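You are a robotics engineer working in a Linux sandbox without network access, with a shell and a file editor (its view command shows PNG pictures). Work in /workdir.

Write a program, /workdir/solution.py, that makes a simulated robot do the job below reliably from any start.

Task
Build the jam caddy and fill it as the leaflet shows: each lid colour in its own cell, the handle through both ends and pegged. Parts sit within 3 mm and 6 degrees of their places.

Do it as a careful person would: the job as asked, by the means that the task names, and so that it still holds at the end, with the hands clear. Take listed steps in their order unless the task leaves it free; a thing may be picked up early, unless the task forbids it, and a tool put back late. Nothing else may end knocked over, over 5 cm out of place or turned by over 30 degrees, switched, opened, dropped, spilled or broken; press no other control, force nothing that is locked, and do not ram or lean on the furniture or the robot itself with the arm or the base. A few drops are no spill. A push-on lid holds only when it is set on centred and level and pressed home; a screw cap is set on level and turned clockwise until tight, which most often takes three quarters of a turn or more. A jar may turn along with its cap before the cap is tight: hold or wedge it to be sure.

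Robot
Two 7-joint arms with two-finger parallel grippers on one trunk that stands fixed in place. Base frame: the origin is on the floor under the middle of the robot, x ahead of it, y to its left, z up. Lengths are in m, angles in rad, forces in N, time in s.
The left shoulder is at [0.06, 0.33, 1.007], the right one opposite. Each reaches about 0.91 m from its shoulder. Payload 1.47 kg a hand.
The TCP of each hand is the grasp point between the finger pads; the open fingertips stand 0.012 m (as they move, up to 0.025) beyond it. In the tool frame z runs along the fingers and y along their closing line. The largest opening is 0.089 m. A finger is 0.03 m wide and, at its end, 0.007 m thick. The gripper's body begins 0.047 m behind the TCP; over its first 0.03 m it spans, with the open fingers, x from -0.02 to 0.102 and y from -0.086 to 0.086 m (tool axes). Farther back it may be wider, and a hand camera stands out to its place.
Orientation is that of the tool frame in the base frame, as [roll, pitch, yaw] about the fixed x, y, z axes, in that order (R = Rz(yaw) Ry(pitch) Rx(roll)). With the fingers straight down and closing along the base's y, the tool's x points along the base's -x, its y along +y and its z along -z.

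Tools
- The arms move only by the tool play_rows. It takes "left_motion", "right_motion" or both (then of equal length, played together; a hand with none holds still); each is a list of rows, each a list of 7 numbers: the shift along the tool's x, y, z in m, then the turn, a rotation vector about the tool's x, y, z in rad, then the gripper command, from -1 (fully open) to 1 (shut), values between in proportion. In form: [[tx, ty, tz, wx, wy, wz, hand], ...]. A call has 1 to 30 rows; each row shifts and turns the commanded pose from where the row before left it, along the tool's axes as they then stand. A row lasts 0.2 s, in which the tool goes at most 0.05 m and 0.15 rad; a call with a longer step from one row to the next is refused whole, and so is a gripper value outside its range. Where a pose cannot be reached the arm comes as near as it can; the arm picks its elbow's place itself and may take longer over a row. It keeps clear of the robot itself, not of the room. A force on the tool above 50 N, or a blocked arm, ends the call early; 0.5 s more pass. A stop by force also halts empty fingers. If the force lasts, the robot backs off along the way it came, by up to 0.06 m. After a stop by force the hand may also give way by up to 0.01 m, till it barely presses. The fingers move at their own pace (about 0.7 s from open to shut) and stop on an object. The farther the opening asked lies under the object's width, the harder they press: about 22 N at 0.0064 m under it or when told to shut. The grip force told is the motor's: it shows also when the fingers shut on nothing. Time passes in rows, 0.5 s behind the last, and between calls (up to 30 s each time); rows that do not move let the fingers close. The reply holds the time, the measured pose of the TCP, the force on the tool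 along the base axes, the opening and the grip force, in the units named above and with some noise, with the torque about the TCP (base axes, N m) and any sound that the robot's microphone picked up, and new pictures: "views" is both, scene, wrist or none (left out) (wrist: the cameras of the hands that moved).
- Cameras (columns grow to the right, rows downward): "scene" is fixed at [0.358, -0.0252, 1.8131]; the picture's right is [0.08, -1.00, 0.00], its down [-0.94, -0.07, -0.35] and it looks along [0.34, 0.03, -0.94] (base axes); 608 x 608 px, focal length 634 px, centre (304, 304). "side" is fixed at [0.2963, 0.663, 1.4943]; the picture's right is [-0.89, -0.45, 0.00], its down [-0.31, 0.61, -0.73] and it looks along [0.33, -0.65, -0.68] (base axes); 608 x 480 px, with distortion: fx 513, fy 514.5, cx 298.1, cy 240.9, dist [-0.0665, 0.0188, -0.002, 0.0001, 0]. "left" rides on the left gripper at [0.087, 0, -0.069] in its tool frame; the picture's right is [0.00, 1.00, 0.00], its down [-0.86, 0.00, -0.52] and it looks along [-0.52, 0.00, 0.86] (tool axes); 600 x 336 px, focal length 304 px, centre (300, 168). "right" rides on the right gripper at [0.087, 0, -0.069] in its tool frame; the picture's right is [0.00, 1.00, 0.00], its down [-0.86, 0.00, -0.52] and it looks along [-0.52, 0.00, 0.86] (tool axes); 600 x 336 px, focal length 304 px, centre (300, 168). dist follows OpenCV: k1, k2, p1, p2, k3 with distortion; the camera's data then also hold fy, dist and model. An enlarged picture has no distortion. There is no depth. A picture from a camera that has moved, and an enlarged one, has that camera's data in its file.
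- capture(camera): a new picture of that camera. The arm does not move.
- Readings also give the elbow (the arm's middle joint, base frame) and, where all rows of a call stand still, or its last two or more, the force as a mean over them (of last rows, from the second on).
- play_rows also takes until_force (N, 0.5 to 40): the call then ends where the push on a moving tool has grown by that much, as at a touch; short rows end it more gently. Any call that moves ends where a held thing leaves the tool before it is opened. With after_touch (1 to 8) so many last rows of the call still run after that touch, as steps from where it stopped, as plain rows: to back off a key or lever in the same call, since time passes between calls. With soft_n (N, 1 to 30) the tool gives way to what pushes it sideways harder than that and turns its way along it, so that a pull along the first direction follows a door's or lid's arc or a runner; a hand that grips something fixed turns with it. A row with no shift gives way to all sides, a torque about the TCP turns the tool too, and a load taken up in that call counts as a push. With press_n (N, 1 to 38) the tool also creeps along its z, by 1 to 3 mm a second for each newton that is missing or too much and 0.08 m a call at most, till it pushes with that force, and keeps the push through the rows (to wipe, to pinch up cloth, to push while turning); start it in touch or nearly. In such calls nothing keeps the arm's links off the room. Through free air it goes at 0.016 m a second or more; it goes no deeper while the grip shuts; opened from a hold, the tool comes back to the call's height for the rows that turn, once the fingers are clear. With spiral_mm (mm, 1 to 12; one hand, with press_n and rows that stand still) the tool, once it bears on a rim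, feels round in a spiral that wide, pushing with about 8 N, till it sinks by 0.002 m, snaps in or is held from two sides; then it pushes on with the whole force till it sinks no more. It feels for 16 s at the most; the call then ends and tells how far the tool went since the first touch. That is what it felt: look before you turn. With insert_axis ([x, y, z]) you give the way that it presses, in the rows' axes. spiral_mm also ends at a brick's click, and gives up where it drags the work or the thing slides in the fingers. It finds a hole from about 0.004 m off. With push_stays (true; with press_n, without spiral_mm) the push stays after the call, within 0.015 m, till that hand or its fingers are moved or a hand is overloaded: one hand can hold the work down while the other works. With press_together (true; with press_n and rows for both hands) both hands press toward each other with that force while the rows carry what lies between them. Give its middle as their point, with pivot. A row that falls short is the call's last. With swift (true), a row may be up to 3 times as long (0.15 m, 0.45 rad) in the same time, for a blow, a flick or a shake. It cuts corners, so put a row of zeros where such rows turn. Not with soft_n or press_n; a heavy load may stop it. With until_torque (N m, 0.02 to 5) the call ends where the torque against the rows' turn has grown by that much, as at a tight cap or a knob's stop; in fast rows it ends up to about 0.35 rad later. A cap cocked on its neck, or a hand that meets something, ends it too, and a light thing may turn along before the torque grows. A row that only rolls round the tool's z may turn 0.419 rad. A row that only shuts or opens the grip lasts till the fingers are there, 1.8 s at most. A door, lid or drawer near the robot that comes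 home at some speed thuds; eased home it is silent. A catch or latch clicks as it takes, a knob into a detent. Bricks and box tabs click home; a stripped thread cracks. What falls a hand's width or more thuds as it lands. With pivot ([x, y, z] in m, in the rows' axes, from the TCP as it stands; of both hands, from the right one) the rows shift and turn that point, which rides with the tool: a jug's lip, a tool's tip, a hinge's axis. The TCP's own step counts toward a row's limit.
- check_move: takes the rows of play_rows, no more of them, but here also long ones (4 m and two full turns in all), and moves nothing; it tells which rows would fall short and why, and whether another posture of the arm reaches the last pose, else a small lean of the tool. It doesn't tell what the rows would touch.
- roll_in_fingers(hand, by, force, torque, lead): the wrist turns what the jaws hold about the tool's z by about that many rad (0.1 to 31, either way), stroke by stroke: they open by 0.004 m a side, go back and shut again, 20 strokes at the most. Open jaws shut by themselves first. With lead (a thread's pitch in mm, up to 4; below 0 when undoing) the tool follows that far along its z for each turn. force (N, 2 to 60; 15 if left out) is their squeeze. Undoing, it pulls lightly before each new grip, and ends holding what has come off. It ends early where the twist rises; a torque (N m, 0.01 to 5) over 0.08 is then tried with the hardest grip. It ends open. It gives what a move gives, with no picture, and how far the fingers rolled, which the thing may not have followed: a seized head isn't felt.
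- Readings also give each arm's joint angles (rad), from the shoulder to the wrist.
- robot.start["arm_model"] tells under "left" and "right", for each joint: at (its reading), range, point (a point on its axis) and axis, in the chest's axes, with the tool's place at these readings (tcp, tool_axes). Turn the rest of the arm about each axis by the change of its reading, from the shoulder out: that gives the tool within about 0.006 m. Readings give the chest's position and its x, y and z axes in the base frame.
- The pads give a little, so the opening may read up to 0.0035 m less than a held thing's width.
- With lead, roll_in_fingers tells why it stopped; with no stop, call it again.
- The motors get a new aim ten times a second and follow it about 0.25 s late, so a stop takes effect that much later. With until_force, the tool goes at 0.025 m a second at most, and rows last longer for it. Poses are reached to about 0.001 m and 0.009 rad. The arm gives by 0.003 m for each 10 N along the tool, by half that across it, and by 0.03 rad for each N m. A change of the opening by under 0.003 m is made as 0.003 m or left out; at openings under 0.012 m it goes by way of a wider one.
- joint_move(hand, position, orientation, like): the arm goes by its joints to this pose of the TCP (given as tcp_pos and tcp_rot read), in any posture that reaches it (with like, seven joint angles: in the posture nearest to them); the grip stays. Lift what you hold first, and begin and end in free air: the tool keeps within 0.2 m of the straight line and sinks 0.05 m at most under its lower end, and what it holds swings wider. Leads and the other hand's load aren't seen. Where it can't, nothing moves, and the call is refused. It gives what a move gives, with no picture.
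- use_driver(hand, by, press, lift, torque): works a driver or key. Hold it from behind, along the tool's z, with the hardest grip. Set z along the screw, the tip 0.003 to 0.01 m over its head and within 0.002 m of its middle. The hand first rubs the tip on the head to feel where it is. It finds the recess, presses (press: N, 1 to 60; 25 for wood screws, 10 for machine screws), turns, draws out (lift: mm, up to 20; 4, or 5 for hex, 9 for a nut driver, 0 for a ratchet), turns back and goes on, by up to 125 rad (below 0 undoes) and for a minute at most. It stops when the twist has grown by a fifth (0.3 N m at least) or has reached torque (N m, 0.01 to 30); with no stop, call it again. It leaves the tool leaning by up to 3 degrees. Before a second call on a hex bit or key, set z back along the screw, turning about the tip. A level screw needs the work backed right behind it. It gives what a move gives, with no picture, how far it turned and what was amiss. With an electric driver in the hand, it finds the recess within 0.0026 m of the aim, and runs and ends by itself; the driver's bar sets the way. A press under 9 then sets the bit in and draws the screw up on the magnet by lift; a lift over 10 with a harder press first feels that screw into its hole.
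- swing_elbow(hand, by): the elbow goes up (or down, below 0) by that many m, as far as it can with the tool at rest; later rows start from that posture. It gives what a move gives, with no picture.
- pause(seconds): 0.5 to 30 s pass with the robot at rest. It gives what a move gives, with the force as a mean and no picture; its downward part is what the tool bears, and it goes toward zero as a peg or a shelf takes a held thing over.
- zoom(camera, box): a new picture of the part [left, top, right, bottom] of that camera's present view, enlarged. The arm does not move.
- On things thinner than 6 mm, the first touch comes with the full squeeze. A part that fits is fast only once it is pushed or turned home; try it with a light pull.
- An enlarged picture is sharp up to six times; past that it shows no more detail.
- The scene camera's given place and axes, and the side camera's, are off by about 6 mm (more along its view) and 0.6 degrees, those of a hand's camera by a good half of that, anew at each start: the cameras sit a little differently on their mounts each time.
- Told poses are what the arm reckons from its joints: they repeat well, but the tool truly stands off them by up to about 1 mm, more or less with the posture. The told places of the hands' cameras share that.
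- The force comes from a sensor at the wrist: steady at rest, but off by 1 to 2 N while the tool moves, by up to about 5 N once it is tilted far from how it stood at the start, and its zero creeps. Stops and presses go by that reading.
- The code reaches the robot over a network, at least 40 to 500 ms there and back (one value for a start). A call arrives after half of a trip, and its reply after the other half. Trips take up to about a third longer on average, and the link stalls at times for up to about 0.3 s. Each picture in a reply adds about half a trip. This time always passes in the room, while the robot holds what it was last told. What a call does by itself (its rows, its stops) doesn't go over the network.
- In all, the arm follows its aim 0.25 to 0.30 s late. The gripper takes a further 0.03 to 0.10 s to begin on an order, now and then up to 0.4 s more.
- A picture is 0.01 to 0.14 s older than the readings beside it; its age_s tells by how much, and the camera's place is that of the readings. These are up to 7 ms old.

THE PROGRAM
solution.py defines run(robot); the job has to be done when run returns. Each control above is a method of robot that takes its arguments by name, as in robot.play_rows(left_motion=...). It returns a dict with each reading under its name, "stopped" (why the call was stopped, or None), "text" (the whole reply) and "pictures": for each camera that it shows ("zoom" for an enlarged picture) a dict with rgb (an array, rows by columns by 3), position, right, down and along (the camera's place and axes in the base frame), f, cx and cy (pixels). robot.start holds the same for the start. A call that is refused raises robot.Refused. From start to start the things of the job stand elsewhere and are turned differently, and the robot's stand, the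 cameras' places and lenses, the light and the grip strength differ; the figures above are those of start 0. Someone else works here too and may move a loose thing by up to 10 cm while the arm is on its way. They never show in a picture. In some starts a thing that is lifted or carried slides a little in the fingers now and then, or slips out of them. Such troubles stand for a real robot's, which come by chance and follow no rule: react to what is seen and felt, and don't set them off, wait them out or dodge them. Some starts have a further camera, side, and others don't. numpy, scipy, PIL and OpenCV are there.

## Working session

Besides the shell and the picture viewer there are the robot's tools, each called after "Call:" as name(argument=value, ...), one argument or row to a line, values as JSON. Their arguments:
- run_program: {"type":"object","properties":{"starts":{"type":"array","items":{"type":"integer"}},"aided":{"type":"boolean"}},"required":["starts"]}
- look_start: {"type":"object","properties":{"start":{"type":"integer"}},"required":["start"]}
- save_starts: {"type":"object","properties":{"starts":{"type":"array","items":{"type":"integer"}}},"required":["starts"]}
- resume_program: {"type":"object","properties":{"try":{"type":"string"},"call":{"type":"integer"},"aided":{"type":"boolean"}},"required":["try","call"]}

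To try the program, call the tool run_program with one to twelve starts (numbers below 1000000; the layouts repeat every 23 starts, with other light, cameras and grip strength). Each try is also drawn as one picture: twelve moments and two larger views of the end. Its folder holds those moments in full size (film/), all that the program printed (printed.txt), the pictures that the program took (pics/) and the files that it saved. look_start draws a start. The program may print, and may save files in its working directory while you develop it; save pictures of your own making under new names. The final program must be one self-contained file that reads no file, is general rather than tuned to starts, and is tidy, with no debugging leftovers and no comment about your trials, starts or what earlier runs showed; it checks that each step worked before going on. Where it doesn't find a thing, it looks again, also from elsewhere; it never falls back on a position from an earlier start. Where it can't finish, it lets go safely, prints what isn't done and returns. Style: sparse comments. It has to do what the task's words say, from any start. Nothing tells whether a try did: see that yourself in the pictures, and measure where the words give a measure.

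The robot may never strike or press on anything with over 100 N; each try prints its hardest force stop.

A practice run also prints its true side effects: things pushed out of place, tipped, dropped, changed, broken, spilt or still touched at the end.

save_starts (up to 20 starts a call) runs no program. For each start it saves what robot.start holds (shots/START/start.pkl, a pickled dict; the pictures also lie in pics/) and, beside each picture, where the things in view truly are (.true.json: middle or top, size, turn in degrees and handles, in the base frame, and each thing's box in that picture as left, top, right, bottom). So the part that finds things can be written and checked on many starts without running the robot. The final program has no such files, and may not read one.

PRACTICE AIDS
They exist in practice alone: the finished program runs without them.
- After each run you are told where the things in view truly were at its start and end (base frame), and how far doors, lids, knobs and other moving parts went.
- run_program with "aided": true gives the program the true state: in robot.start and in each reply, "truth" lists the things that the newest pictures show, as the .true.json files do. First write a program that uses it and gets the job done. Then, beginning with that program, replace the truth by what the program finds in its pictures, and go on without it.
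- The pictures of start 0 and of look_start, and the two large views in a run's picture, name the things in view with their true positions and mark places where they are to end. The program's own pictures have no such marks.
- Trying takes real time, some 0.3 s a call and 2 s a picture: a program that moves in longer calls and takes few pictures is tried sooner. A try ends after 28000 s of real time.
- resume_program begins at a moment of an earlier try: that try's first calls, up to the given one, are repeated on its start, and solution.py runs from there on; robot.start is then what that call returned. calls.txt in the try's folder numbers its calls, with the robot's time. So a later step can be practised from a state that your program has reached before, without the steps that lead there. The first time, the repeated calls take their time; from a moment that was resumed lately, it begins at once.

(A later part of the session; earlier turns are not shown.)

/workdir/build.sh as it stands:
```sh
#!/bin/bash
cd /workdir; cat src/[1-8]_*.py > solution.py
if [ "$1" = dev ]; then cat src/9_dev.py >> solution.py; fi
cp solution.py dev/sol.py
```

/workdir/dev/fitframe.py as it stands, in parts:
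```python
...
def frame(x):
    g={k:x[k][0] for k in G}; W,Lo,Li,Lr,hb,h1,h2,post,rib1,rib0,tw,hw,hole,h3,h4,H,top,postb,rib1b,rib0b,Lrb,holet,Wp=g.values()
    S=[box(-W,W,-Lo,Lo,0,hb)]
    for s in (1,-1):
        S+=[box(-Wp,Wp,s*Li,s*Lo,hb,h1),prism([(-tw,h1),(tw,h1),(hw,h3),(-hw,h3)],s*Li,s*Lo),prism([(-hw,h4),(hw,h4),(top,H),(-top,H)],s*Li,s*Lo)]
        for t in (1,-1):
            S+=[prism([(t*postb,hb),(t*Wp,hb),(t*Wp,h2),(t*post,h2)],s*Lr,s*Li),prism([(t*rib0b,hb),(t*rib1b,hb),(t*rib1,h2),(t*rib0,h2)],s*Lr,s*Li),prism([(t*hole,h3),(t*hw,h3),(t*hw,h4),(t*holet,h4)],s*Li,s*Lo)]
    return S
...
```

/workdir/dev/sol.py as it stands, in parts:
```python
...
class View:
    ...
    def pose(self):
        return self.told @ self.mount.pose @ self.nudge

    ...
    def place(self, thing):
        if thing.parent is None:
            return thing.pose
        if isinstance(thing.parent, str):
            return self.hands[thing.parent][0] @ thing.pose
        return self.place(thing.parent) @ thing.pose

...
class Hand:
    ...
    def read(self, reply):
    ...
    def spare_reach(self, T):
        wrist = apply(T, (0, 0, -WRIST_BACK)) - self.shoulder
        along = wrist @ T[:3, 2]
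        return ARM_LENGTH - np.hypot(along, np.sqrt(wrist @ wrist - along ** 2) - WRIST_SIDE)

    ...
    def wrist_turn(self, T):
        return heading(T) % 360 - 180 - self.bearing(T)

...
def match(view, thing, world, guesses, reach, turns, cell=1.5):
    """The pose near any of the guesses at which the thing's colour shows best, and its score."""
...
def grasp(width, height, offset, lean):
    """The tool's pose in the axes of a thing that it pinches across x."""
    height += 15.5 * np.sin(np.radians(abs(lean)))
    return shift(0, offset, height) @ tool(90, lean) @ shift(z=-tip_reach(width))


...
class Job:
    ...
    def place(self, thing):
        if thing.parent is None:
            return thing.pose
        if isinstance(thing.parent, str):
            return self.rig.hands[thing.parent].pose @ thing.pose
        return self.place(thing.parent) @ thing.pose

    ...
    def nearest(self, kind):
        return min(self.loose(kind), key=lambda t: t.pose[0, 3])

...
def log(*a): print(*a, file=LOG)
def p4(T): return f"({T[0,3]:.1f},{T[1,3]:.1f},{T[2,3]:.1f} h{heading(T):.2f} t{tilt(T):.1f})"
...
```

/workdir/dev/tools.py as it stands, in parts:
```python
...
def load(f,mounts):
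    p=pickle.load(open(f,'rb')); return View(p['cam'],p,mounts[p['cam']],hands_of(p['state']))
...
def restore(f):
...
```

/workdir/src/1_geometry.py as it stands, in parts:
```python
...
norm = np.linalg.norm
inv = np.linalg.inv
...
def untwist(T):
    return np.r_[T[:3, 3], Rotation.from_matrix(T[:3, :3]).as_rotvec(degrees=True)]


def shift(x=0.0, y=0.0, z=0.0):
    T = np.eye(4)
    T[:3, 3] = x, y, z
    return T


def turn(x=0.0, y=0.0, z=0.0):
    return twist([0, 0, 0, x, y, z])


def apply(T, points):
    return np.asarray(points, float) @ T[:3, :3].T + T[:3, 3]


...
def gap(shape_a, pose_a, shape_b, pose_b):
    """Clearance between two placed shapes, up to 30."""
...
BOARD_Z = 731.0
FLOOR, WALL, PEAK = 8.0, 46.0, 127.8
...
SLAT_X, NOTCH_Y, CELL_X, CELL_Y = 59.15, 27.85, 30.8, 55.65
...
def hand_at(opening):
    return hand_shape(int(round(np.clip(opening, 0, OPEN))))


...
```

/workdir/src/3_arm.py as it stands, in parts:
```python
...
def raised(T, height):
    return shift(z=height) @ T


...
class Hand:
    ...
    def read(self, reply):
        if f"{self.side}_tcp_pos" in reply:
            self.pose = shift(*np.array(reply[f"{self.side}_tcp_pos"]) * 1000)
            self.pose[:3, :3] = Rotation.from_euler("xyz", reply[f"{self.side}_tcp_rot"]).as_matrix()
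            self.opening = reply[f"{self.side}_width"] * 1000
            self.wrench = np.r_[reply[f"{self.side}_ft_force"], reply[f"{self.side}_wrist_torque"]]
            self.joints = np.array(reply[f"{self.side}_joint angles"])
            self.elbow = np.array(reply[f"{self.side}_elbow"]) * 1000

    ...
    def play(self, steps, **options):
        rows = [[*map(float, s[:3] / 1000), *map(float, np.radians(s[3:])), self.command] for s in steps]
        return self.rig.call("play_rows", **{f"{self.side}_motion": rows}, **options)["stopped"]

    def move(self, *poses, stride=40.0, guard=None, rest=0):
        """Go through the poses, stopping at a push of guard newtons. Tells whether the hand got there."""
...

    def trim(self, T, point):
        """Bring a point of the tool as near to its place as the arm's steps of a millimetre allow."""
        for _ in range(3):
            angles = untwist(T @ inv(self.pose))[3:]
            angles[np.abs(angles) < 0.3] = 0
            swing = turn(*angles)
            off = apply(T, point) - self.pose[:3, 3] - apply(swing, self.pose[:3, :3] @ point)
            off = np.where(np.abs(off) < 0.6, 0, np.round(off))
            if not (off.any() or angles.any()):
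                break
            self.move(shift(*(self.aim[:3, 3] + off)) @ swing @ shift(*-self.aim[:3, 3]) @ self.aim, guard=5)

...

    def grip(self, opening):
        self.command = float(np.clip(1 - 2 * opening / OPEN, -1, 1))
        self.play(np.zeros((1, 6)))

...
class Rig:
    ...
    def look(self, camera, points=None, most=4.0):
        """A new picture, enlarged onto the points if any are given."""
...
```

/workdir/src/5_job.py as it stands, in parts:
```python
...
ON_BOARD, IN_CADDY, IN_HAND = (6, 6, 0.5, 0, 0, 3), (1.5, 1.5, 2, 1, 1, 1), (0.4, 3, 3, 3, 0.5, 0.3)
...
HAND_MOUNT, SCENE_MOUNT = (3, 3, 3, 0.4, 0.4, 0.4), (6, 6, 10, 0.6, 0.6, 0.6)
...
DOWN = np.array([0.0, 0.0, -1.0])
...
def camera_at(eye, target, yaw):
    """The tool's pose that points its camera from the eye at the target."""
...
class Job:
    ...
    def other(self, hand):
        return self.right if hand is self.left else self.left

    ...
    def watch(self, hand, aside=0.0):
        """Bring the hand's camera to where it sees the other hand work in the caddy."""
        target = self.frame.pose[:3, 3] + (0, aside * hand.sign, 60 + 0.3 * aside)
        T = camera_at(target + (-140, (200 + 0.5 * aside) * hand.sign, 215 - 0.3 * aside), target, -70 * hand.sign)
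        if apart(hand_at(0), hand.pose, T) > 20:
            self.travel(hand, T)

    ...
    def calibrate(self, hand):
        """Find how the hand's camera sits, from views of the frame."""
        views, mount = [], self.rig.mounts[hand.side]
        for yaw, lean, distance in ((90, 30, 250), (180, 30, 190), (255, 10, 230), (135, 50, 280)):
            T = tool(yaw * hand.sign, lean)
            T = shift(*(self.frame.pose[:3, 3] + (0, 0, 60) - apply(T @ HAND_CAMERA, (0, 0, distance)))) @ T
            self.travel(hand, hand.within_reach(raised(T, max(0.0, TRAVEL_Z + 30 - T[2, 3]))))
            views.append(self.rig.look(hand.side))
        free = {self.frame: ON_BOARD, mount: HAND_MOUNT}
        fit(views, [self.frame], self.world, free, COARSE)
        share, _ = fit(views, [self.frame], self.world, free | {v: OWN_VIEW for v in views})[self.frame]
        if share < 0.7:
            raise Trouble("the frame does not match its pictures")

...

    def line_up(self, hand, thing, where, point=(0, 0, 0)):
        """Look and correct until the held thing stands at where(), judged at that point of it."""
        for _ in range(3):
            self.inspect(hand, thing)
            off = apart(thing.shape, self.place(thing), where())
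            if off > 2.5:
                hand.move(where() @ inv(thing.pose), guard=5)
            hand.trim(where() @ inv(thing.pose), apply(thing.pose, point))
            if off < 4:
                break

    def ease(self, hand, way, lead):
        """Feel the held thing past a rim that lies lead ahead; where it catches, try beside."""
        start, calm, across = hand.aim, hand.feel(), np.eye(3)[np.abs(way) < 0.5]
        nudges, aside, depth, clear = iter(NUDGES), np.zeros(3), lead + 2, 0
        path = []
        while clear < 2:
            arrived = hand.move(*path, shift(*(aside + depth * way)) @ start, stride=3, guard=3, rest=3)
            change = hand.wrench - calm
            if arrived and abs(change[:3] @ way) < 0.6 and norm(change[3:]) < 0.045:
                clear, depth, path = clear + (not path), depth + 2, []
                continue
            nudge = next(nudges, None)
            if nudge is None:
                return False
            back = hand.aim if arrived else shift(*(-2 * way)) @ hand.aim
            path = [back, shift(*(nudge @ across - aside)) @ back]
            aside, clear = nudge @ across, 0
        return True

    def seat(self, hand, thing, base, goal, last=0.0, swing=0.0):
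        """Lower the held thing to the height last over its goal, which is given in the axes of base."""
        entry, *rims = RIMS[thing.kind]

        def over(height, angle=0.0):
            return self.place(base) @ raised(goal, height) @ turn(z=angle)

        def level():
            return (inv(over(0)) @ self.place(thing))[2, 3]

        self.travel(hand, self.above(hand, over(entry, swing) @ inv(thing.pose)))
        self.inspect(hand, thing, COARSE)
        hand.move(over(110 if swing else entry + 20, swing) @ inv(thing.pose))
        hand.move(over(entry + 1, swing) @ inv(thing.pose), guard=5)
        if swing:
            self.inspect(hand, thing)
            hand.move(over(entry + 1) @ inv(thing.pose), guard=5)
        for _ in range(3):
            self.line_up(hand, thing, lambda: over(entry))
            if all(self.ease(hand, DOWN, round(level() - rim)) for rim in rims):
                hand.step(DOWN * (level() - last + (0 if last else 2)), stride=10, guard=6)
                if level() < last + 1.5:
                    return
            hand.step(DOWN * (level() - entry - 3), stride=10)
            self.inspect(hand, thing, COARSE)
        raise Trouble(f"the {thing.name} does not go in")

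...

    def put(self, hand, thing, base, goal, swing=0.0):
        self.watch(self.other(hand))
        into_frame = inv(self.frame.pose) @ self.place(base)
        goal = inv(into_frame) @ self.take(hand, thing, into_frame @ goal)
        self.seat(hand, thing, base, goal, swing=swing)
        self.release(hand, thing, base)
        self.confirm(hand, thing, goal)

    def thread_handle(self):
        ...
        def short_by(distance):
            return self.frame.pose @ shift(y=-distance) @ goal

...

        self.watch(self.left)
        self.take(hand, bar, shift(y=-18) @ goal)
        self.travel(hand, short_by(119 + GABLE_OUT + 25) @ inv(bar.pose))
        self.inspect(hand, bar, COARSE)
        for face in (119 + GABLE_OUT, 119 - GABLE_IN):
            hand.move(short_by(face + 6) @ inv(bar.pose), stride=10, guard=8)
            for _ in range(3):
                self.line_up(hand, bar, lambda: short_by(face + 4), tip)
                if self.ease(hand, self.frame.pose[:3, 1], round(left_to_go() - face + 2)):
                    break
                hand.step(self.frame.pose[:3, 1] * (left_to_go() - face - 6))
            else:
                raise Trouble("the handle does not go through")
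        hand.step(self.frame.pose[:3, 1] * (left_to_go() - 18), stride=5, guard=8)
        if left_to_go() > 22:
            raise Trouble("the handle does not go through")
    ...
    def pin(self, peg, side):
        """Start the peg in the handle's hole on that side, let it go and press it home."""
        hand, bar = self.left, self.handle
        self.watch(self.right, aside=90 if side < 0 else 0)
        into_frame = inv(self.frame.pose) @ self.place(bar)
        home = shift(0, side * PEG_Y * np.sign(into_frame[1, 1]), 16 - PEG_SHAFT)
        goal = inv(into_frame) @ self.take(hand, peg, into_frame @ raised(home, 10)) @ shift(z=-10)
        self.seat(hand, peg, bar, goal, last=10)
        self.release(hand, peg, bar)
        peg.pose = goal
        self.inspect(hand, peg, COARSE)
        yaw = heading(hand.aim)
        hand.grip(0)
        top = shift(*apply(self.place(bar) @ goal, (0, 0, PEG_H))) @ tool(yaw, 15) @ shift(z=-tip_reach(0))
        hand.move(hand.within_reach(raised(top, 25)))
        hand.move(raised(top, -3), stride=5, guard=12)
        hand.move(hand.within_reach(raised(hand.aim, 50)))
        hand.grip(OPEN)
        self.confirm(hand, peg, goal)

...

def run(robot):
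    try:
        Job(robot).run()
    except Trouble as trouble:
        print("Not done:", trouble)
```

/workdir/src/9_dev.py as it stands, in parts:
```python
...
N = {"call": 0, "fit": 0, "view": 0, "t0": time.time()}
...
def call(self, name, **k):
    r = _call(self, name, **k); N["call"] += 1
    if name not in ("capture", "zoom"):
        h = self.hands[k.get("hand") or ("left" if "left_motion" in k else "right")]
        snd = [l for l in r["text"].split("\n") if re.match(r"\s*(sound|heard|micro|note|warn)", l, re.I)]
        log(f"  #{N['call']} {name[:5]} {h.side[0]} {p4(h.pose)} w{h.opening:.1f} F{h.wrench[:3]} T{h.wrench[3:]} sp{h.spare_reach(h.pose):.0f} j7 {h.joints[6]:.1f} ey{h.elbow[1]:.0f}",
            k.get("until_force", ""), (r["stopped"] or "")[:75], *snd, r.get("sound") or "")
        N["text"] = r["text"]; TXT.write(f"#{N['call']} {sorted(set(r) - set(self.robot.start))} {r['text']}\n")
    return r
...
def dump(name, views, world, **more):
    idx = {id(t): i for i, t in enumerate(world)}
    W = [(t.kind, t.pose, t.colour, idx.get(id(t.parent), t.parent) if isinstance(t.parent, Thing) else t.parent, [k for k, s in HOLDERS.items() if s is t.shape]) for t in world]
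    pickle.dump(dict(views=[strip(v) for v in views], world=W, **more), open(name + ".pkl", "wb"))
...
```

```bash
cd /workdir; cat > dev/lg.sh <<'EOF'
#!/bin/bash
# lg.sh RUN FROM_PATTERN [N lines]: compact log
grep -A${3:-60} -m1 -E "$2" /workdir/runs/$1/log.txt | sed -E 's/ +/ /g; s/play_ //; s/ sp[-0-9]+ j7 [-0-9.]+ ey[-0-9]+//; s/\[ /[/g; s/ \]/]/g; s/stopped in row [0-9]+ \((left|right) hand\)/STOP/; s/: the force on the tool changed.*//' | cut -c1-200
EOF
chmod +x dev/lg.sh; for s in 0 1 2 3; do echo "== $s"; grep -E "^(put|seat|ease|TROUBLE|confirm|line_up|   =>|   eased|   lined| sight)" runs/013_start$s/log.txt | sed -E 's/ +/ /g' | cut -c1-110 | awk '{printf "%s | ", $0} /=>|TROUBLE/ {print ""}'; done
```

```text
== 0
 sight5 frame r30 True (744.6,-3.7,729.7 h-1.19 t0.0) moved 12.0 |  sight6 frame r30 True (633.7,-9.3,729.4 h-0.23 t0.0) moved 3.7 | put left slat frame [call 35, 181s] |  sight16 slat r30 True (600.0,301.8,731.0 h-0.28 t0.0) moved 3.4 | seat left slat frame [call 46, 253s] | line_up left slat [call 52, 283s] |  lined [ 0.17 -0.18 -0.48 -0.05 -0.26 -0.09] | ease left [call 58, 299s] |  eased False | line_up left slat [call 76, 454s] |  lined [ 0.37 -0.47 0.17 0.06 -0.17 -0.18] | ease left [call 83, 474s] |  eased True | confirm left slat [call 94, 556s] |  => slat (59.3,0.7,8.6 h0.26 t0.8) | 
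put left slat frame [call 97, 562s] |  sight32 slat r30 True (654.2,301.5,731.0 h-0.74 t0.0) moved 1.7 | seat left slat frame [call 105, 606s] | line_up left slat [call 111, 639s] |  lined [ 0.46 -0.1 -0.56 0.13 -0.06 0.21] | ease left [call 116, 649s] |  eased False | line_up left slat [call 135, 824s] |  lined [ 0.4 -0.32 0.13 -0.04 0.15 0.3 ] | ease left [call 139, 837s] |  eased False | line_up left slat [call 159, 1016s] |  lined [ 0.38 -0.37 0.09 -0.02 -0.07 0.25] | ease left [call 164, 1030s] |  eased True | confirm left slat [call 179, 1155s] |  => slat (-59.2,-0.2,8.6 h0.01 t0.4) | 
put left long divider frame [call 182, 1159s] |  sight54 long divider r30 True (712.7,300.1,731.1 h-0.34 t0.0) moved 1.3 | seat left long divider frame [call 190, 1206s] | line_up left long divider [call 200, 1255s] |  lined [-0.39 -0.56 -0.4 0.04 -0.16 -0.18] | ease left [call 206, 1277s] |  eased True | confirm left long divider [call 220, 1391s] |  => long divider (0.1,-0.1,7.7 h0.17 t0.3) | 
put left short divider long divider [call 223, 1395s] | TROUBLE there is no way to take the short divider to its place | 
== 1
 sight5 frame r30 True (739.9,22.7,732.2 h3.39 t0.0) moved 7.0 |  sight6 frame r30 True (619.1,14.2,732.0 h0.28 t0.0) moved 3.1 | put left slat frame [call 35, 184s] |  sight16 slat r30 True (576.6,311.1,731.1 h4.05 t0.0) moved 4.1 | seat left slat frame [call 46, 255s] | line_up left slat [call 52, 281s] |  lined [-0.44 0.19 0.46 0.23 -0.15 0.04] | ease left [call 56, 291s] |  eased True | line_up left slat [call 67, 360s] |  lined [-0.32 -0.07 -0.16 0.03 -0.07 -0.03] | ease left [call 71, 373s] |  eased True | confirm left slat [call 80, 422s] |  => slat (59.2,0.3,9.4 h-0.10 t0.1) | 
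put left slat frame [call 83, 429s] |  sight32 slat r30 True (630.4,314.1,731.1 h3.44 t0.0) moved 4.0 | seat left slat frame [call 91, 469s] | line_up left slat [call 97, 494s] |  lined [-0.05 -0.23 -0.27 0.19 -0.36 -0.09] | ease left [call 108, 526s] |  eased True | confirm left slat [call 115, 565s] |  => slat (-58.8,0.4,8.2 h-0.05 t0.5) | 
put left long divider frame [call 118, 570s] |  sight45 long divider r30 True (688.9,318.3,731.1 h3.84 t0.0) moved 4.4 | seat left long divider frame [call 126, 612s] | line_up left long divider [call 136, 652s] |  lined [-0.04 0.33 -0.47 -0.15 -0.12 0.19] | ease left [call 140, 660s] |  eased True | confirm left long divider [call 150, 733s] |  => long divider (-0.3,-0.6,8.8 h0.01 t0.8) | 
put left short divider long divider [call 153, 737s] | TROUBLE there is no way to take the short divider to its place | 
== 2
 sight5 frame r30 True (716.6,62.4,730.0 h0.90 t0.0) moved 7.6 |  sight6 frame r30 True (589.8,57.5,730.3 h-0.02 t0.0) moved 1.1 | put left slat frame [call 35, 197s] |  sight16 slat r30 True (559.3,357.3,731.0 h0.99 t0.0) moved 6.4 | seat left slat frame [call 45, 259s] | line_up left slat [call 51, 305s] |  lined [ 0.51 -0.16 -0.32 -0.29 0.01 0.1 ] | ease left [call 57, 322s] |  eased True | confirm left slat [call 64, 375s] |  => slat (59.1,0.2,8.3 h0.07 t0.6) | 
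put left slat frame [call 67, 382s] |  sight26 slat r30 True (614.8,358.7,731.0 h0.89 t0.0) moved 5.0 | seat left slat frame [call 75, 431s] | line_up left slat [call 81, 475s] |  lined [-0.24 -0.05 -0.03 -0.25 -0.27 -0.23] | ease left [call 85, 484s] |  eased False | line_up left slat [call 104, 663s] |  lined [ 0.25 -0.3 0.18 0.13 0.1 0.02] | ease left [call 109, 680s] |  eased True | confirm left slat [call 121, 781s] |  => slat (-59.0,-0.8,8.7 h0.21 t0.4) | 
put left long divider frame [call 124, 786s] |  sight42 long divider r30 True (672.8,360.0,730.9 h1.06 t0.0) moved 4.1 | seat left long divider frame [call 132, 842s] | line_up left long divider [call 142, 902s] |  lined [ 0.27 0.13 0.35 0.27 -0.21 0.14] | ease left [call 147, 919s] |  eased True | confirm left long divider [call 154, 962s] |  => long divider (1.0,0.3,7.6 h-0.12 t0.5) | 
put left short divider long divider [call 157, 967s] | TROUBLE there is no way to take the short divider to its place | 
== 3
 sight5 frame r30 True (743.5,-27.9,732.5 h-2.06 t0.0) moved 15.3 |  sight6 frame r30 True (633.3,-8.0,732.4 h-0.24 t0.0) moved 1.6 | put left slat frame [call 35, 190s] |  sight16 slat r30 True (605.2,277.8,731.0 h-2.11 t0.0) moved 7.7 | seat left slat frame [call 46, 260s] | line_up left slat [call 52, 290s] |  lined [-0.22 0.28 0.37 0.12 0.16 -0.06] | ease left [call 56, 300s] |  eased False | line_up left slat [call 75, 470s] |  lined [-0.21 -0.26 0.06 -0.13 0.2 -0.09] | ease left [call 81, 484s] |  eased True | confirm left slat [call 88, 527s] |  => slat (59.1,-0.1,8.9 h-0.44 t0.7) | 
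put left slat frame [call 91, 532s] |  sight32 slat r30 True (659.9,275.1,731.1 h-2.43 t0.0) moved 6.7 | seat left slat frame [call 99, 571s] | TROUBLE the slat is not where it should be | 
```

View /workdir/runs/013_start3/film.png

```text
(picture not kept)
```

```bash
cd /workdir && dev/lg.sh 013_start3 "sight32" 14; grep -E "^#(98|99|100) " -A3 runs/013_start3/texts.txt | cut -c1-900 | head -20; echo; dev/lg.sh 013_start0 "line_up left slat .call 52" 46 | cut -c1-150
```

```text
 sight32 slat r30 True (659.9,275.1,731.1 h-2.43 t0.0) moved 6.7
 #94 l (664.8,287.7,850.3 h86.81 t160.3) w22.8 F[0. 0.2 0.] T[-0.02 0. 0.01] 
 #95 l (660.9,283.5,810.3 h87.33 t160.3) w22.8 F[-0.3 -0.4 0.1] T[0.05 -0.04 0.02] 
 #96 l (661.0,283.8,775.3 h87.33 t160.3) w22.8 F[-0.2 0.2 0.2] T[-0.01 -0.03 0.03] 6 
 #97 l (660.8,283.9,775.1 h87.33 t160.3) w7.2 F[-0.4 0.3 0.1] T[-0.02 0. 0.04] 
 #98 l (660.4,283.4,800.2 h87.33 t160.3) w6.8 F[-0.2 0. 0.1] T[0.02 -0.01 0.02] 
 #99 l (660.4,283.5,850.6 h87.33 t160.3) w6.8 F[-0.1 0. -0.2] T[0. 0.01 0.01] 
seat left slat frame [call 99, 571s]
 #100 l (609.9,112.2,927.9 h88.58 t160.3) w0.0 F[0. 0. 0.5] T[0.03 0.01 0.01] STOP: the held thing left the tool; the commanded heard: thud 
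 fit15 frame 0.94/1544 d[-0.77 -0.85 0.09 0. 0. 0.04] slat 0.26/293 d[-0.07 2.61 -4.75 0.99 -0.11 -0.02] nudge 0.39 3.42 0.17
TROUBLE the slat is not where it should be
#98 ["left joints allow a turn about the tool's z of"] clock: 160.6
left_tcp_pos: [0.6604, 0.2834, 0.8002]
left_tcp_rot: [-3.14, -0.344, -1.618]
left_ft_force: [-0.2, 0.0, 0.1]
--
#99 ["left joints allow a turn about the tool's z of"] clock: 161.8
left_tcp_pos: [0.6604, 0.2835, 0.8506]
left_tcp_rot: [-3.14, -0.344, -1.618]
left_ft_force: [-0.1, 0.0, -0.2]
--
#100 ['heard', "left joints allow a turn about the tool's z of", 'stopped in row 10 (left hand)'] clock: 164.3
left_tcp_pos: [0.6099, 0.1122, 0.9279]
left_tcp_rot: [3.14, -0.344, -1.595]
left_ft_force: [0.0, 0.0, 0.5]

line_up left slat [call 52, 283s]
 fit10 frame 0.94/1710 d[0.02 -0.18 -0.23 0. 0. -0.05] slat 0.97/284 d[-0. -0.07 -1.13 0.21 -0.06 0.08] nudge 0.20 0.49 0.74
 #56 l (694.8,3.9,823.5 h90.22 t159.5) w6.8 F[0.1 0. -0.6] T[-0.01 0.01 -0.01] 5 
 #57 l (694.9,3.9,824.9 h90.22 t159.5) w6.8 F[0.2 -0.3 -0.6] T[0.03 0.02 -0.01] 5 
 #58 l (694.6,4.0,823.7 h90.22 t159.5) w6.8 F[0.4 -0.7 -0.7] T[0.08 0.05 -0.02] 5 
 lined [0.17 -0.18 -0.48 -0.05 -0.26 -0.09]
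ease left [call 58, 299s]
 #59 l (694.6,4.0,823.8 h90.22 t159.5) w6.8 F[0.5 -0.7 -0.7] T[0.08 0.07 -0.03] 
 #60 l (694.7,4.1,817.8 h90.22 t159.5) w6.8 F[0.4 -0.1 -0.6] T[0. 0.04 -0.02] 3 
 #61 l (695.3,3.8,817.7 h90.18 t159.5) w6.8 F[-1.2 -0.8 -0.3] T[0.08 0.02 0.01] 3 
 #62 l (694.3,4.4,818.2 h90.24 t159.5) w6.8 F[0.9 -0.3 -0.4] T[0.03 -0.07 0.02] 3 
 #63 l (694.2,4.3,817.9 h90.22 t159.5) w6.8 F[-0.1 -0.6 -0.6] T[0.06 -0.02 0.01] 3 
 #64 l (694.4,2.7,817.9 h90.21 t159.6) w6.8 F[0.4 0.4 -0.6] T[0.08 0.01 -0.03] 3 
 #65 l (695.1,4.7,817.9 h90.31 t159.5) w6.8 F[-0.2 -1.7 -0.7] T[0.03 0.02 0.02] 3 
 #66 l (693.8,2.7,818.0 h90.23 t159.6) w6.8 F[1.2 0.6 -0.6] T[0.06 0.01 -0.04] 3 
 #67 l (693.2,4.3,818.0 h90.31 t159.5) w6.8 F[0.3 -1.6 -0.5] T[0.03 0.09 0.] 3 
 #68 l (695.4,2.9,817.5 h90.21 t159.7) w6.8 F[-0.6 0.3 -1.1] T[0.1 -0.01 -0.01] 3 
 #69 l (696.2,3.7,817.9 h90.21 t159.5) w6.8 F[-0.2 -1.8 0.] T[0.08 0. 0.] 3 
 #70 l (693.0,4.0,817.8 h90.24 t159.5) w6.8 F[1.4 0.1 -0.4] T[-0.01 -0.01 0.01] 3 
 #71 l (694.5,5.6,817.2 h90.33 t159.5) w6.8 F[0.2 -0.8 -0.5] T[0.02 0.06 0.] 3 
 #72 l (694.7,1.6,817.8 h90.21 t159.6) w6.8 F[-0.1 0. -0.8] T[0.15 0.03 -0.03] 3 
 eased False
 #73 l (694.8,1.9,826.8 h90.24 t159.5) w6.8 F[0.1 -0.5 -0.8] T[0.05 0. 0.] 
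 fit11 frame 0.94/1698 d[0.43 -1.46 -0.15 0. 0. -0.41] slat 0.96/285 d[-0.04 -0.15 0.23 0.1 0.09 0.01] nudge 0.13 0.52 0.73
line_up left slat [call 76, 454s]
 fit12 frame 0.94/1690 d[-0.02 -0.06 -0.05 0. 0. -0.01] slat 0.97/285 d[-0.06 -0.08 -0.08 0. -0. -0.] nudge 0.04 0.54 0.73
 #80 l (695.7,3.2,825.6 h90.22 t159.5) w6.8 F[0.3 -0.5 -0.4] T[0.07 0.03 -0.01] 5 
 #81 l (694.6,2.2,822.9 h89.72 t159.0) w6.8 F[0.4 -0.5 -0.6] T[0.05 0.06 -0.02] 5 
 #82 l (694.2,1.9,823.9 h89.70 t159.6) w6.8 F[0.2 -0.3 -0.4] T[0.04 0.03 0.] 5 
 #83 l (695.4,2.0,824.0 h89.70 t159.5) w6.8 F[0.4 -0.3 -0.9] T[0. 0.05 -0.02] 5 
 lined [0.37 -0.47 0.17 0.06 -0.17 -0.18]
ease left [call 83, 474s]
 #84 l (695.3,2.0,824.0 h89.68 t159.6) w6.8 F[0.2 -0.3 -0.8] T[0.01 0.02 0.] 
 #85 l (695.4,1.9,818.7 h89.81 t159.7) w6.8 F[-0.4 -0.6 0.8] T[0.13 0.03 0.04] 3 
 #86 l (696.1,2.0,819.0 h89.77 t159.6) w7.2 F[-1.2 -0.7 0.4] T[0.1 0.07 0.04] 3 
 #87 l (694.2,1.9,818.3 h89.81 t159.6) w6.8 F[0.1 0.4 -0.3] T[0.06 0.02 0.] 3 
 #88 l (695.1,2.8,818.1 h89.81 t159.5) w6.8 F[-0.5 -0.6 -0.4] T[-0.01 0.03 0.03] 3 
 #89 l (695.0,2.9,815.9 h89.70 t159.6) w6.8 F[0. -0.1 -0.5] T[0.01 -0.01 0.01] 3 
 #90 l (695.1,2.8,813.9 h89.70 t159.6) w6.8 F[0.2 -0.3 -0.6] T[0.03 0.03 -0.01] 3 
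 eased True
 #91 l (695.7,2.4,782.4 h89.76 t159.5) w7.2 F[-1.5 0. 2.9] T[0.25 0.05 0.07] 6 
release left slat frame [call 91, 546s]
 #92 l (695.4,2.4,780.0 h89.76 t159.5) w15.1 F[0.2 -0.5 -0.4] T[0.06 0.02 -0.01] 
 #93 l (695.5,2.1,830.1 h89.81 t159.5) w15.1 F[0.4 -0.6 -1.] T[0.04 0.05 -0.03] 
 #94 l (695.7,1.9,830.2 h89.68 t159.5) w88.7 F[0.2 -0.4 -0.2] T[0.05 0.02 -0.01] 
confirm left slat [call 94, 556s]
 fit13 frame 0.92/1600 d[0.18 0.34 -0.13 0. 0. -0.11] slat 0.91/323 d[-0.53 0.74 0.04 0.6 0.54 0.39] nudge 0.12 0.49 0.52
```

```bash
cd /workdir && grep -E "^#60 " -A22 runs/013_start0/texts.txt | cut -c1-250; sed -n 58,64p runs/013_start0/calls.txt; cat >> dev/tools.py <<'EOF'
class FakeRobot:
    def __init__(s,n): s.start=pickle.load(open(f'/workdir/shots/{n}/start.pkl','rb'))
def job_from(f,start=0):
    V,U,W,free,re=restore(f); job=Job(FakeRobot(start)); job.world=W
    job.frame=[t for t in W if t.kind=='frame'][0]; job.board=W[0]
    for h,(T,o) in V[0].hands.items(): H=job.rig.hands[h]; H.pose=H.aim=T; H.opening=o
    return job,V,U,W
EOF
cd dev; cat > t8.py <<'EOF'
from tools import *
import glob
job,V,U,W=job_from(sorted(glob.glob('/workdir/runs/013_start0/fit*.pkl'))[-1])
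U[1].parent=job.frame
th=job.nearest('short divider'); hand=job.left
for side in (1,-1):
  goal=shift(0,-side*NOTCH_Y,FLOOR)@turn(z=90)
  for lean in (20,30):
   for off in (31,):
    for a in (0,180):
      H=grasp(5.8,15,off,lean); T=job.frame.pose@goal@turn(z=a)@H
      print(side,lean,off,a,p4(T),round(hand.spare_reach(T)),round(hand.wrist_turn(T)),[(o.name,round(g,1)) for o in W if o is not th and (g:=gap(hand_at(14),T,o.shape,job.place(o)))<8], round(gap(hand_at(14),T,hand_at(89),job.right.pose)))
EOF
python3 t8.py
```

```text
#60 ["left joints allow a turn about the tool's z of", 'left_mean force', 'right_mean force'] clock: 111.8
left_tcp_pos: [0.6947, 0.0041, 0.8178]
left_tcp_rot: [-3.136, -0.358, -1.569]
left_ft_force: [0.4, -0.1, -0.6]
left_mean force: [0.17, -0.28, -0.57]
left_wrist_torque: [0.0, 0.04, -0.02]
left_width: 0.0068
left_grip_force: 21.6
left_joint angles: [0.215, 0.941, 0.284, 1.162, 0.126, 0.922, -1.267]
left_elbow: [0.3171, 0.2591, 1.139]
right_tcp_pos: [0.5483, -0.1175, 0.9674]
right_tcp_rot: [-3.002, 0.296, -2.024]
right_ft_force: [-0.5, 0.0, 0.0]
right_mean force: [-0.25, -0.03, 0.13]
right_wrist_torque: [0.01, -0.07, -0.01]
right_width: 0.0887
right_grip_force: 0.1
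right_joint angles: [0.154, 0.007, 0.232, 2.14, 0.138, 0.686, 2.335]
right_elbow: [0.1111, -0.31, 1.3001]
left joints allow a turn about the tool's z of: [2.094, -4.538]
chest position: [0.0001, 0.0, 1.007]
chest axes: [[1.0, 0.0, 0.0], [0.0, 1.0, 0.0], [0.0, 0.0, 1.0]]
#61 ["left joints allow a turn about the tool's z of", 'left_mean force', 'right_mean force'] clock: 113.7
58 108.8 s play_rows
59 110.1 s play_rows
60 111.8 s play_rows
61 113.7 s play_rows
62 115.6 s play_rows
63 117.5 s play_rows
64 119.4 s play_rows
1 20 31 0 (596.9,-39.4,782.7 h-179.19 t160.0) 137 40 [('slat', np.float64(3.2)), ('long divider', np.float64(7.8))] -1
1 20 31 180 (675.8,-38.3,782.7 h0.81 t160.0) -70 -152 [('slat', np.float64(3.6))] 30
1 30 31 0 (593.0,-39.4,783.4 h-179.19 t150.0) 166 43 [('slat', np.float64(0.5))] -8
1 30 31 180 (679.7,-38.2,783.4 h0.81 t150.0) -112 -153 [('slat', np.float64(1.0))] 30
-1 20 31 0 (596.1,16.3,782.7 h-179.19 t160.0) 171 36 [('slat', np.float64(3.1)), ('long divider', np.float64(7.8))] 30
-1 20 31 180 (675.1,17.4,782.7 h0.81 t160.0) -45 -155 [('slat', np.float64(3.2))] 30
-1 30 31 0 (592.2,16.3,783.4 h-179.19 t150.0) 201 38 [('slat', np.float64(0.4))] 30
-1 30 31 180 (679.0,17.5,783.4 h0.81 t150.0) -89 -156 [('slat', np.float64(0.4))] 30
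```

```bash
cd /workdir && cat > dev/ez.py <<'EOF'
import sys,re,numpy as np
# compact view of ease phases: position rel. to ease start, mean force change
for run in sys.argv[1:]:
    txt=open(f'/workdir/runs/{run}/texts.txt').read(); mean={}
    for blk in re.split(r'(?m)^#',txt)[1:]:
        n=int(blk.split()[0]); mean[n]={s:np.array(eval(m)) for s,m in re.findall(r'(left|right)_mean force: (\[.*\])',blk)}
    on=False; what=''
    for l in open(f'/workdir/runs/{run}/log.txt'):
        if l.startswith(('seat','thread')): what=l.split('[')[0].replace('seat ','')
        if l.startswith('ease'): on=True; p0=None; out=[]; continue
        m=re.match(r'\s+#(\d+) \S+ (\w) \(([-\d.]+),([-\d.]+),([-\d.]+)',l)
        if m and on is not False:
            n=int(m[1]); p=np.array([float(m[i]) for i in (3,4,5)]); f=mean[n].get('left' if m[2]=='l' else 'right')
            if p0 is None: p0,f0=p,f; continue
            ax=1 if what.startswith('thread') else 2
            out.append('(%.0f,%.0f,%.0f)'%tuple(p-p0+0.01)+('%.1f'%(f-f0)[ax] if f is not None else '')+('S' if 'stopped' in l else ''))
            if on is None: print(run[-7:],what,' '.join(out).replace('-0,','0,')); on=False
        if l.startswith('   eased'): out.append(l.split()[1][0]+'>'); on=None
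        if l.startswith('ease') is False and on is None and l.startswith('ease'): pass
EOF
python3 dev/ez.py 013_start{0,1,2,3}
```

```text
_start0 left slat frame  (0,0,-6)0.1 (1,0,-6)0.3 (0,0,-6)0.0 (0,0,-6)0.1 (0,-1,-6)0.2 (1,1,-6)0.1 (-1,-1,-6)-0.1 (-1,0,-6)0.0 (1,-1,-6)-0.3 (2,0,-6)0.3 (-2,0,-6)0.3 (0,2,-7)0.2 (0,-2,-6)-0.2 F> (0,-2,3)
_start0 left slat frame  (0,0,-5)1.1 (1,0,-5)1.0 (-1,0,-6)0.3 (0,1,-6)0.2 (0,1,-8)0.2 (0,1,-10)0.0 T> (0,0,-42)
_start0 left slat frame  (0,0,-4)0.0 (0,0,-5)2.5S (1,0,-4)1.9 (0,0,-5)-0.0 (0,1,-5)-0.0 (1,-1,-5)0.4 (1,1,-5)0.2 (-1,-1,-5)-0.2 (-1,1,-5)0.2 (1,0,-5)0.9 (2,-1,-5)0.7 (-1,0,-4)0.7 (0,2,-5)0.0 (0,-2,-5)0.3 F> (0,-2,4)
_start0 left slat frame  (0,0,-5)0.2 (1,0,-6)1.8 (0,0,-6)-0.1 (0,0,-6)-0.2 (0,-1,-6)0.6 (1,1,-6)0.2 (-1,-1,-6)-0.1 (-1,0,-6)0.1 (-1,1,-8)-0.2 (1,-1,-8)-0.1 (1,-1,-10)-0.3 (2,0,-10)-0.3 (-2,0,-10)0.1 (0,2,-10)-0.0 (1,-2,-10)-0.0 F> (0,-3,3)
_start0 left slat frame  (0,0,-5)1.3 (1,-1,-5)1.3 (-1,-1,-6)0.2 (0,0,-6)-0.3 (0,-1,-6)-0.0 (1,0,-6)0.4 (-1,-1,-6)0.4 (-2,0,-6)0.3 (-1,0,-8)0.1 (-1,0,-10)0.0 T> (-1,0,-42)
_start0 left long divider frame  (0,0,-4)2.1S (1,0,-5)0.3 (-1,0,-4)1.3 (0,1,-6)0.2 (1,0,-5)0.1 (1,0,-4)1.0 (0,0,-6)-0.1 (-1,-1,-6)0.5 (-1,-1,-9)0.1 T> (-1,-1,-41)
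_start1 left slat frame  (0,0,-6)-0.2 (1,-1,-6)-0.1 (0,0,-6)-0.1 (-1,0,-8)-0.1 (-1,-1,-10)0.1 T> (-1,-1,-41)
_start1 left slat frame  (0,0,-6)0.0 (1,-1,-6)0.2 (2,0,-8)0.1 (1,0,-10)-0.1 T> (1,0,-41)
_start1 left slat frame  (0,0,-6)0.0 (0,0,-8)0.0 T> (1,1,-41)S
_start1 left long divider frame  (0,0,-6)0.5 (1,-1,-6)0.3 (-1,0,-6)0.3 (-1,0,-8)0.2 (-1,0,-10)0.2 T> (-1,-1,-41)
_start2 left slat frame  (0,0,-6)0.0 (0,0,-8)0.0 T> (0,0,-40)S
_start2 left slat frame  (0,0,-5)0.1 (1,0,-5)0.2 (-1,0,-5)0.3 (0,1,-5)-0.1 (0,-1,-5)0.1 (1,1,-5)0.2 (-1,-1,-5)0.1 (-1,1,-5)0.2 (-1,1,-8)-0.1 (1,-1,-8)0.1 (2,-1,-7)0.2 (-2,-1,-7)0.6 (0,2,-7)0.3 (0,-2,-7)0.5 F> (0,-3,3)
_start2 left slat frame  (0,0,-6)0.2 (1,0,-6)0.1 (-1,0,-6)0.1 (0,1,-6)0.0 (0,0,-6)0.0 (-1,0,-8)0.1 (-1,-1,-10)0.1 T> (0,-1,-42)
_start2 left long divider frame  (0,0,-6)0.0 (0,0,-8)0.1 T> (0,0,-43)
_start3 left slat frame  (0,0,-6)0.2 (1,0,-5)0.5 (0,0,-6)-0.1 (0,1,-6)0.1 (0,-1,-6)0.2 (1,0,-6)0.3 (0,-1,-6)0.1 (-1,0,-6)0.1 (1,-1,-6)0.3 (1,0,-5)1.5S (-1,0,-4)1.9S (0,3,-4)2.8S (0,0,-7)0.1 (0,-1,-9)0.1 F> (0,-1,3)
_start3 left slat frame  (0,0,-6)0.2 (0,0,-8)0.2 T> (0,0,-41)
```

```bash
cd /workdir
python3 - <<'EOF'
p='src/3_arm.py'; s=open(p).read()
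s=s.replace('''            self.wrench = np.r_[reply[f"{self.side}_ft_force"], reply[f"{self.side}_wrist_torque"]]
''','''            self.force = np.array(reply.get(f"{self.side}_mean force", reply[f"{self.side}_ft_force"]))
''')
a=s.index("    def trim(self"); b=s.index("    def grip(")
s=s[:a]+'''    def trim(self, T, point, way):
        """Bring a point of the tool as near to its place, across way, as the arm's steps of a millimetre allow."""
        for _ in range(2):
            angles = untwist(T @ inv(self.pose))[3:]
            angles[np.abs(angles) < 0.33] = 0
            swing = turn(*angles)
            off = apply(T, point) - self.pose[:3, 3] - apply(swing, self.pose[:3, :3] @ point)
            off = np.where(np.abs(off) < 0.6 + np.abs(way), 0, np.round(off))
            if not (off.any() or angles.any()):
                break
            self.move(shift(*(self.aim[:3, 3] + off)) @ swing @ shift(*-self.aim[:3, 3]) @ self.aim, guard=5)

    def feel(self):
        self.play(np.zeros((3, 6)))
        return self.force

'''+s[b:]
open(p,'w').write(s)

p='src/5_job.py'; s=open(p).read()
s=s.replace('''            change = hand.wrench - calm
            if arrived and abs(change[:3] @ way) < 0.6 and norm(change[3:]) < 0.045:
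''','''            if arrived and (calm - hand.force) @ way < 0.7:
''')
s=s.replace("def line_up(self, hand, thing, where, point=(0, 0, 0)):","def line_up(self, hand, thing, where, way=DOWN, point=(0, 0, 0)):")
s=s.replace("apply(thing.pose, point))","apply(thing.pose, point), way)")
s=s.replace("lambda: short_by(face + 4), tip)","lambda: short_by(face + 4), self.frame.pose[:3, 1], tip)")
s=s.replace('''(0 if last else 2)), stride=10, guard=6)
                if level() < last + 1.5:''','''(0 if last else 3)), stride=10, guard=6)
                if level() < last + 2.5:''')
s=s.replace('''    def put(self, hand, thing, base, goal, swing=0.0):
        self.watch(self.other(hand))''','''    def put(self, hand, thing, base, goal, swing=0.0):
        self.watch(self.other(hand), aside=70 if thing.kind == "short divider" else 0)''')
s=s.replace("aside=90 if side < 0","aside=120 if side < 0")
s=s.replace('''        target = self.frame.pose[:3, 3] + (0, aside * hand.sign, 60 + 0.3 * aside)
        T = camera_at(target + (-140, (200 + 0.5 * aside) * hand.sign, 215 - 0.3 * aside), target, -70 * hand.sign)
''','''        middle = self.frame.pose[:3, 3]
        T = camera_at(middle + (-140, (210 + aside) * hand.sign, 275), middle + (0, aside / 2 * hand.sign, 60),
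                      -70 * hand.sign)
''')
s=s.replace('''        free = {self.frame: ON_BOARD, mount: HAND_MOUNT}
''','''        self.frame.pose = raised(self.frame.pose, BOARD_Z - self.frame.pose[2, 3])
        free = {self.frame: (6, 6, 0.2, 0, 0, 3), mount: HAND_MOUNT}
''')
open(p,'w').write(s)

p='src/9_dev.py'; s=open(p).read()
s=s.replace("F{h.wrench[:3]} T{h.wrench[3:]}","F{h.force}").replace('*snd, r.get("sound") or "")','r.get("heard") or "")')
s+='''
def run(robot):
    job = Job(robot)
    try:
        job.run()
    except Exception as e:
        print("Not done:", e); log(traceback.format_exc()[-600:])
        dump("end", [job.rig.look(c) for c in ("scene", "left", "right")], job.world)
'''
open(p,'w').write(s)
EOF
./build.sh dev; cd dev; sed -i 's/^th=job/job.right.pose=camera_at(job.frame.pose[:3,3]+(-140,-280,275),job.frame.pose[:3,3]+(0,-35,60),70)\nth=job/' t8.py; python3 t8.py | head -1
```

```text
1 20 31 0 (596.9,-39.4,782.7 h-179.19 t160.0) 137 40 [('slat', np.float64(3.2)), ('long divider', np.float64(7.8))] 30
```

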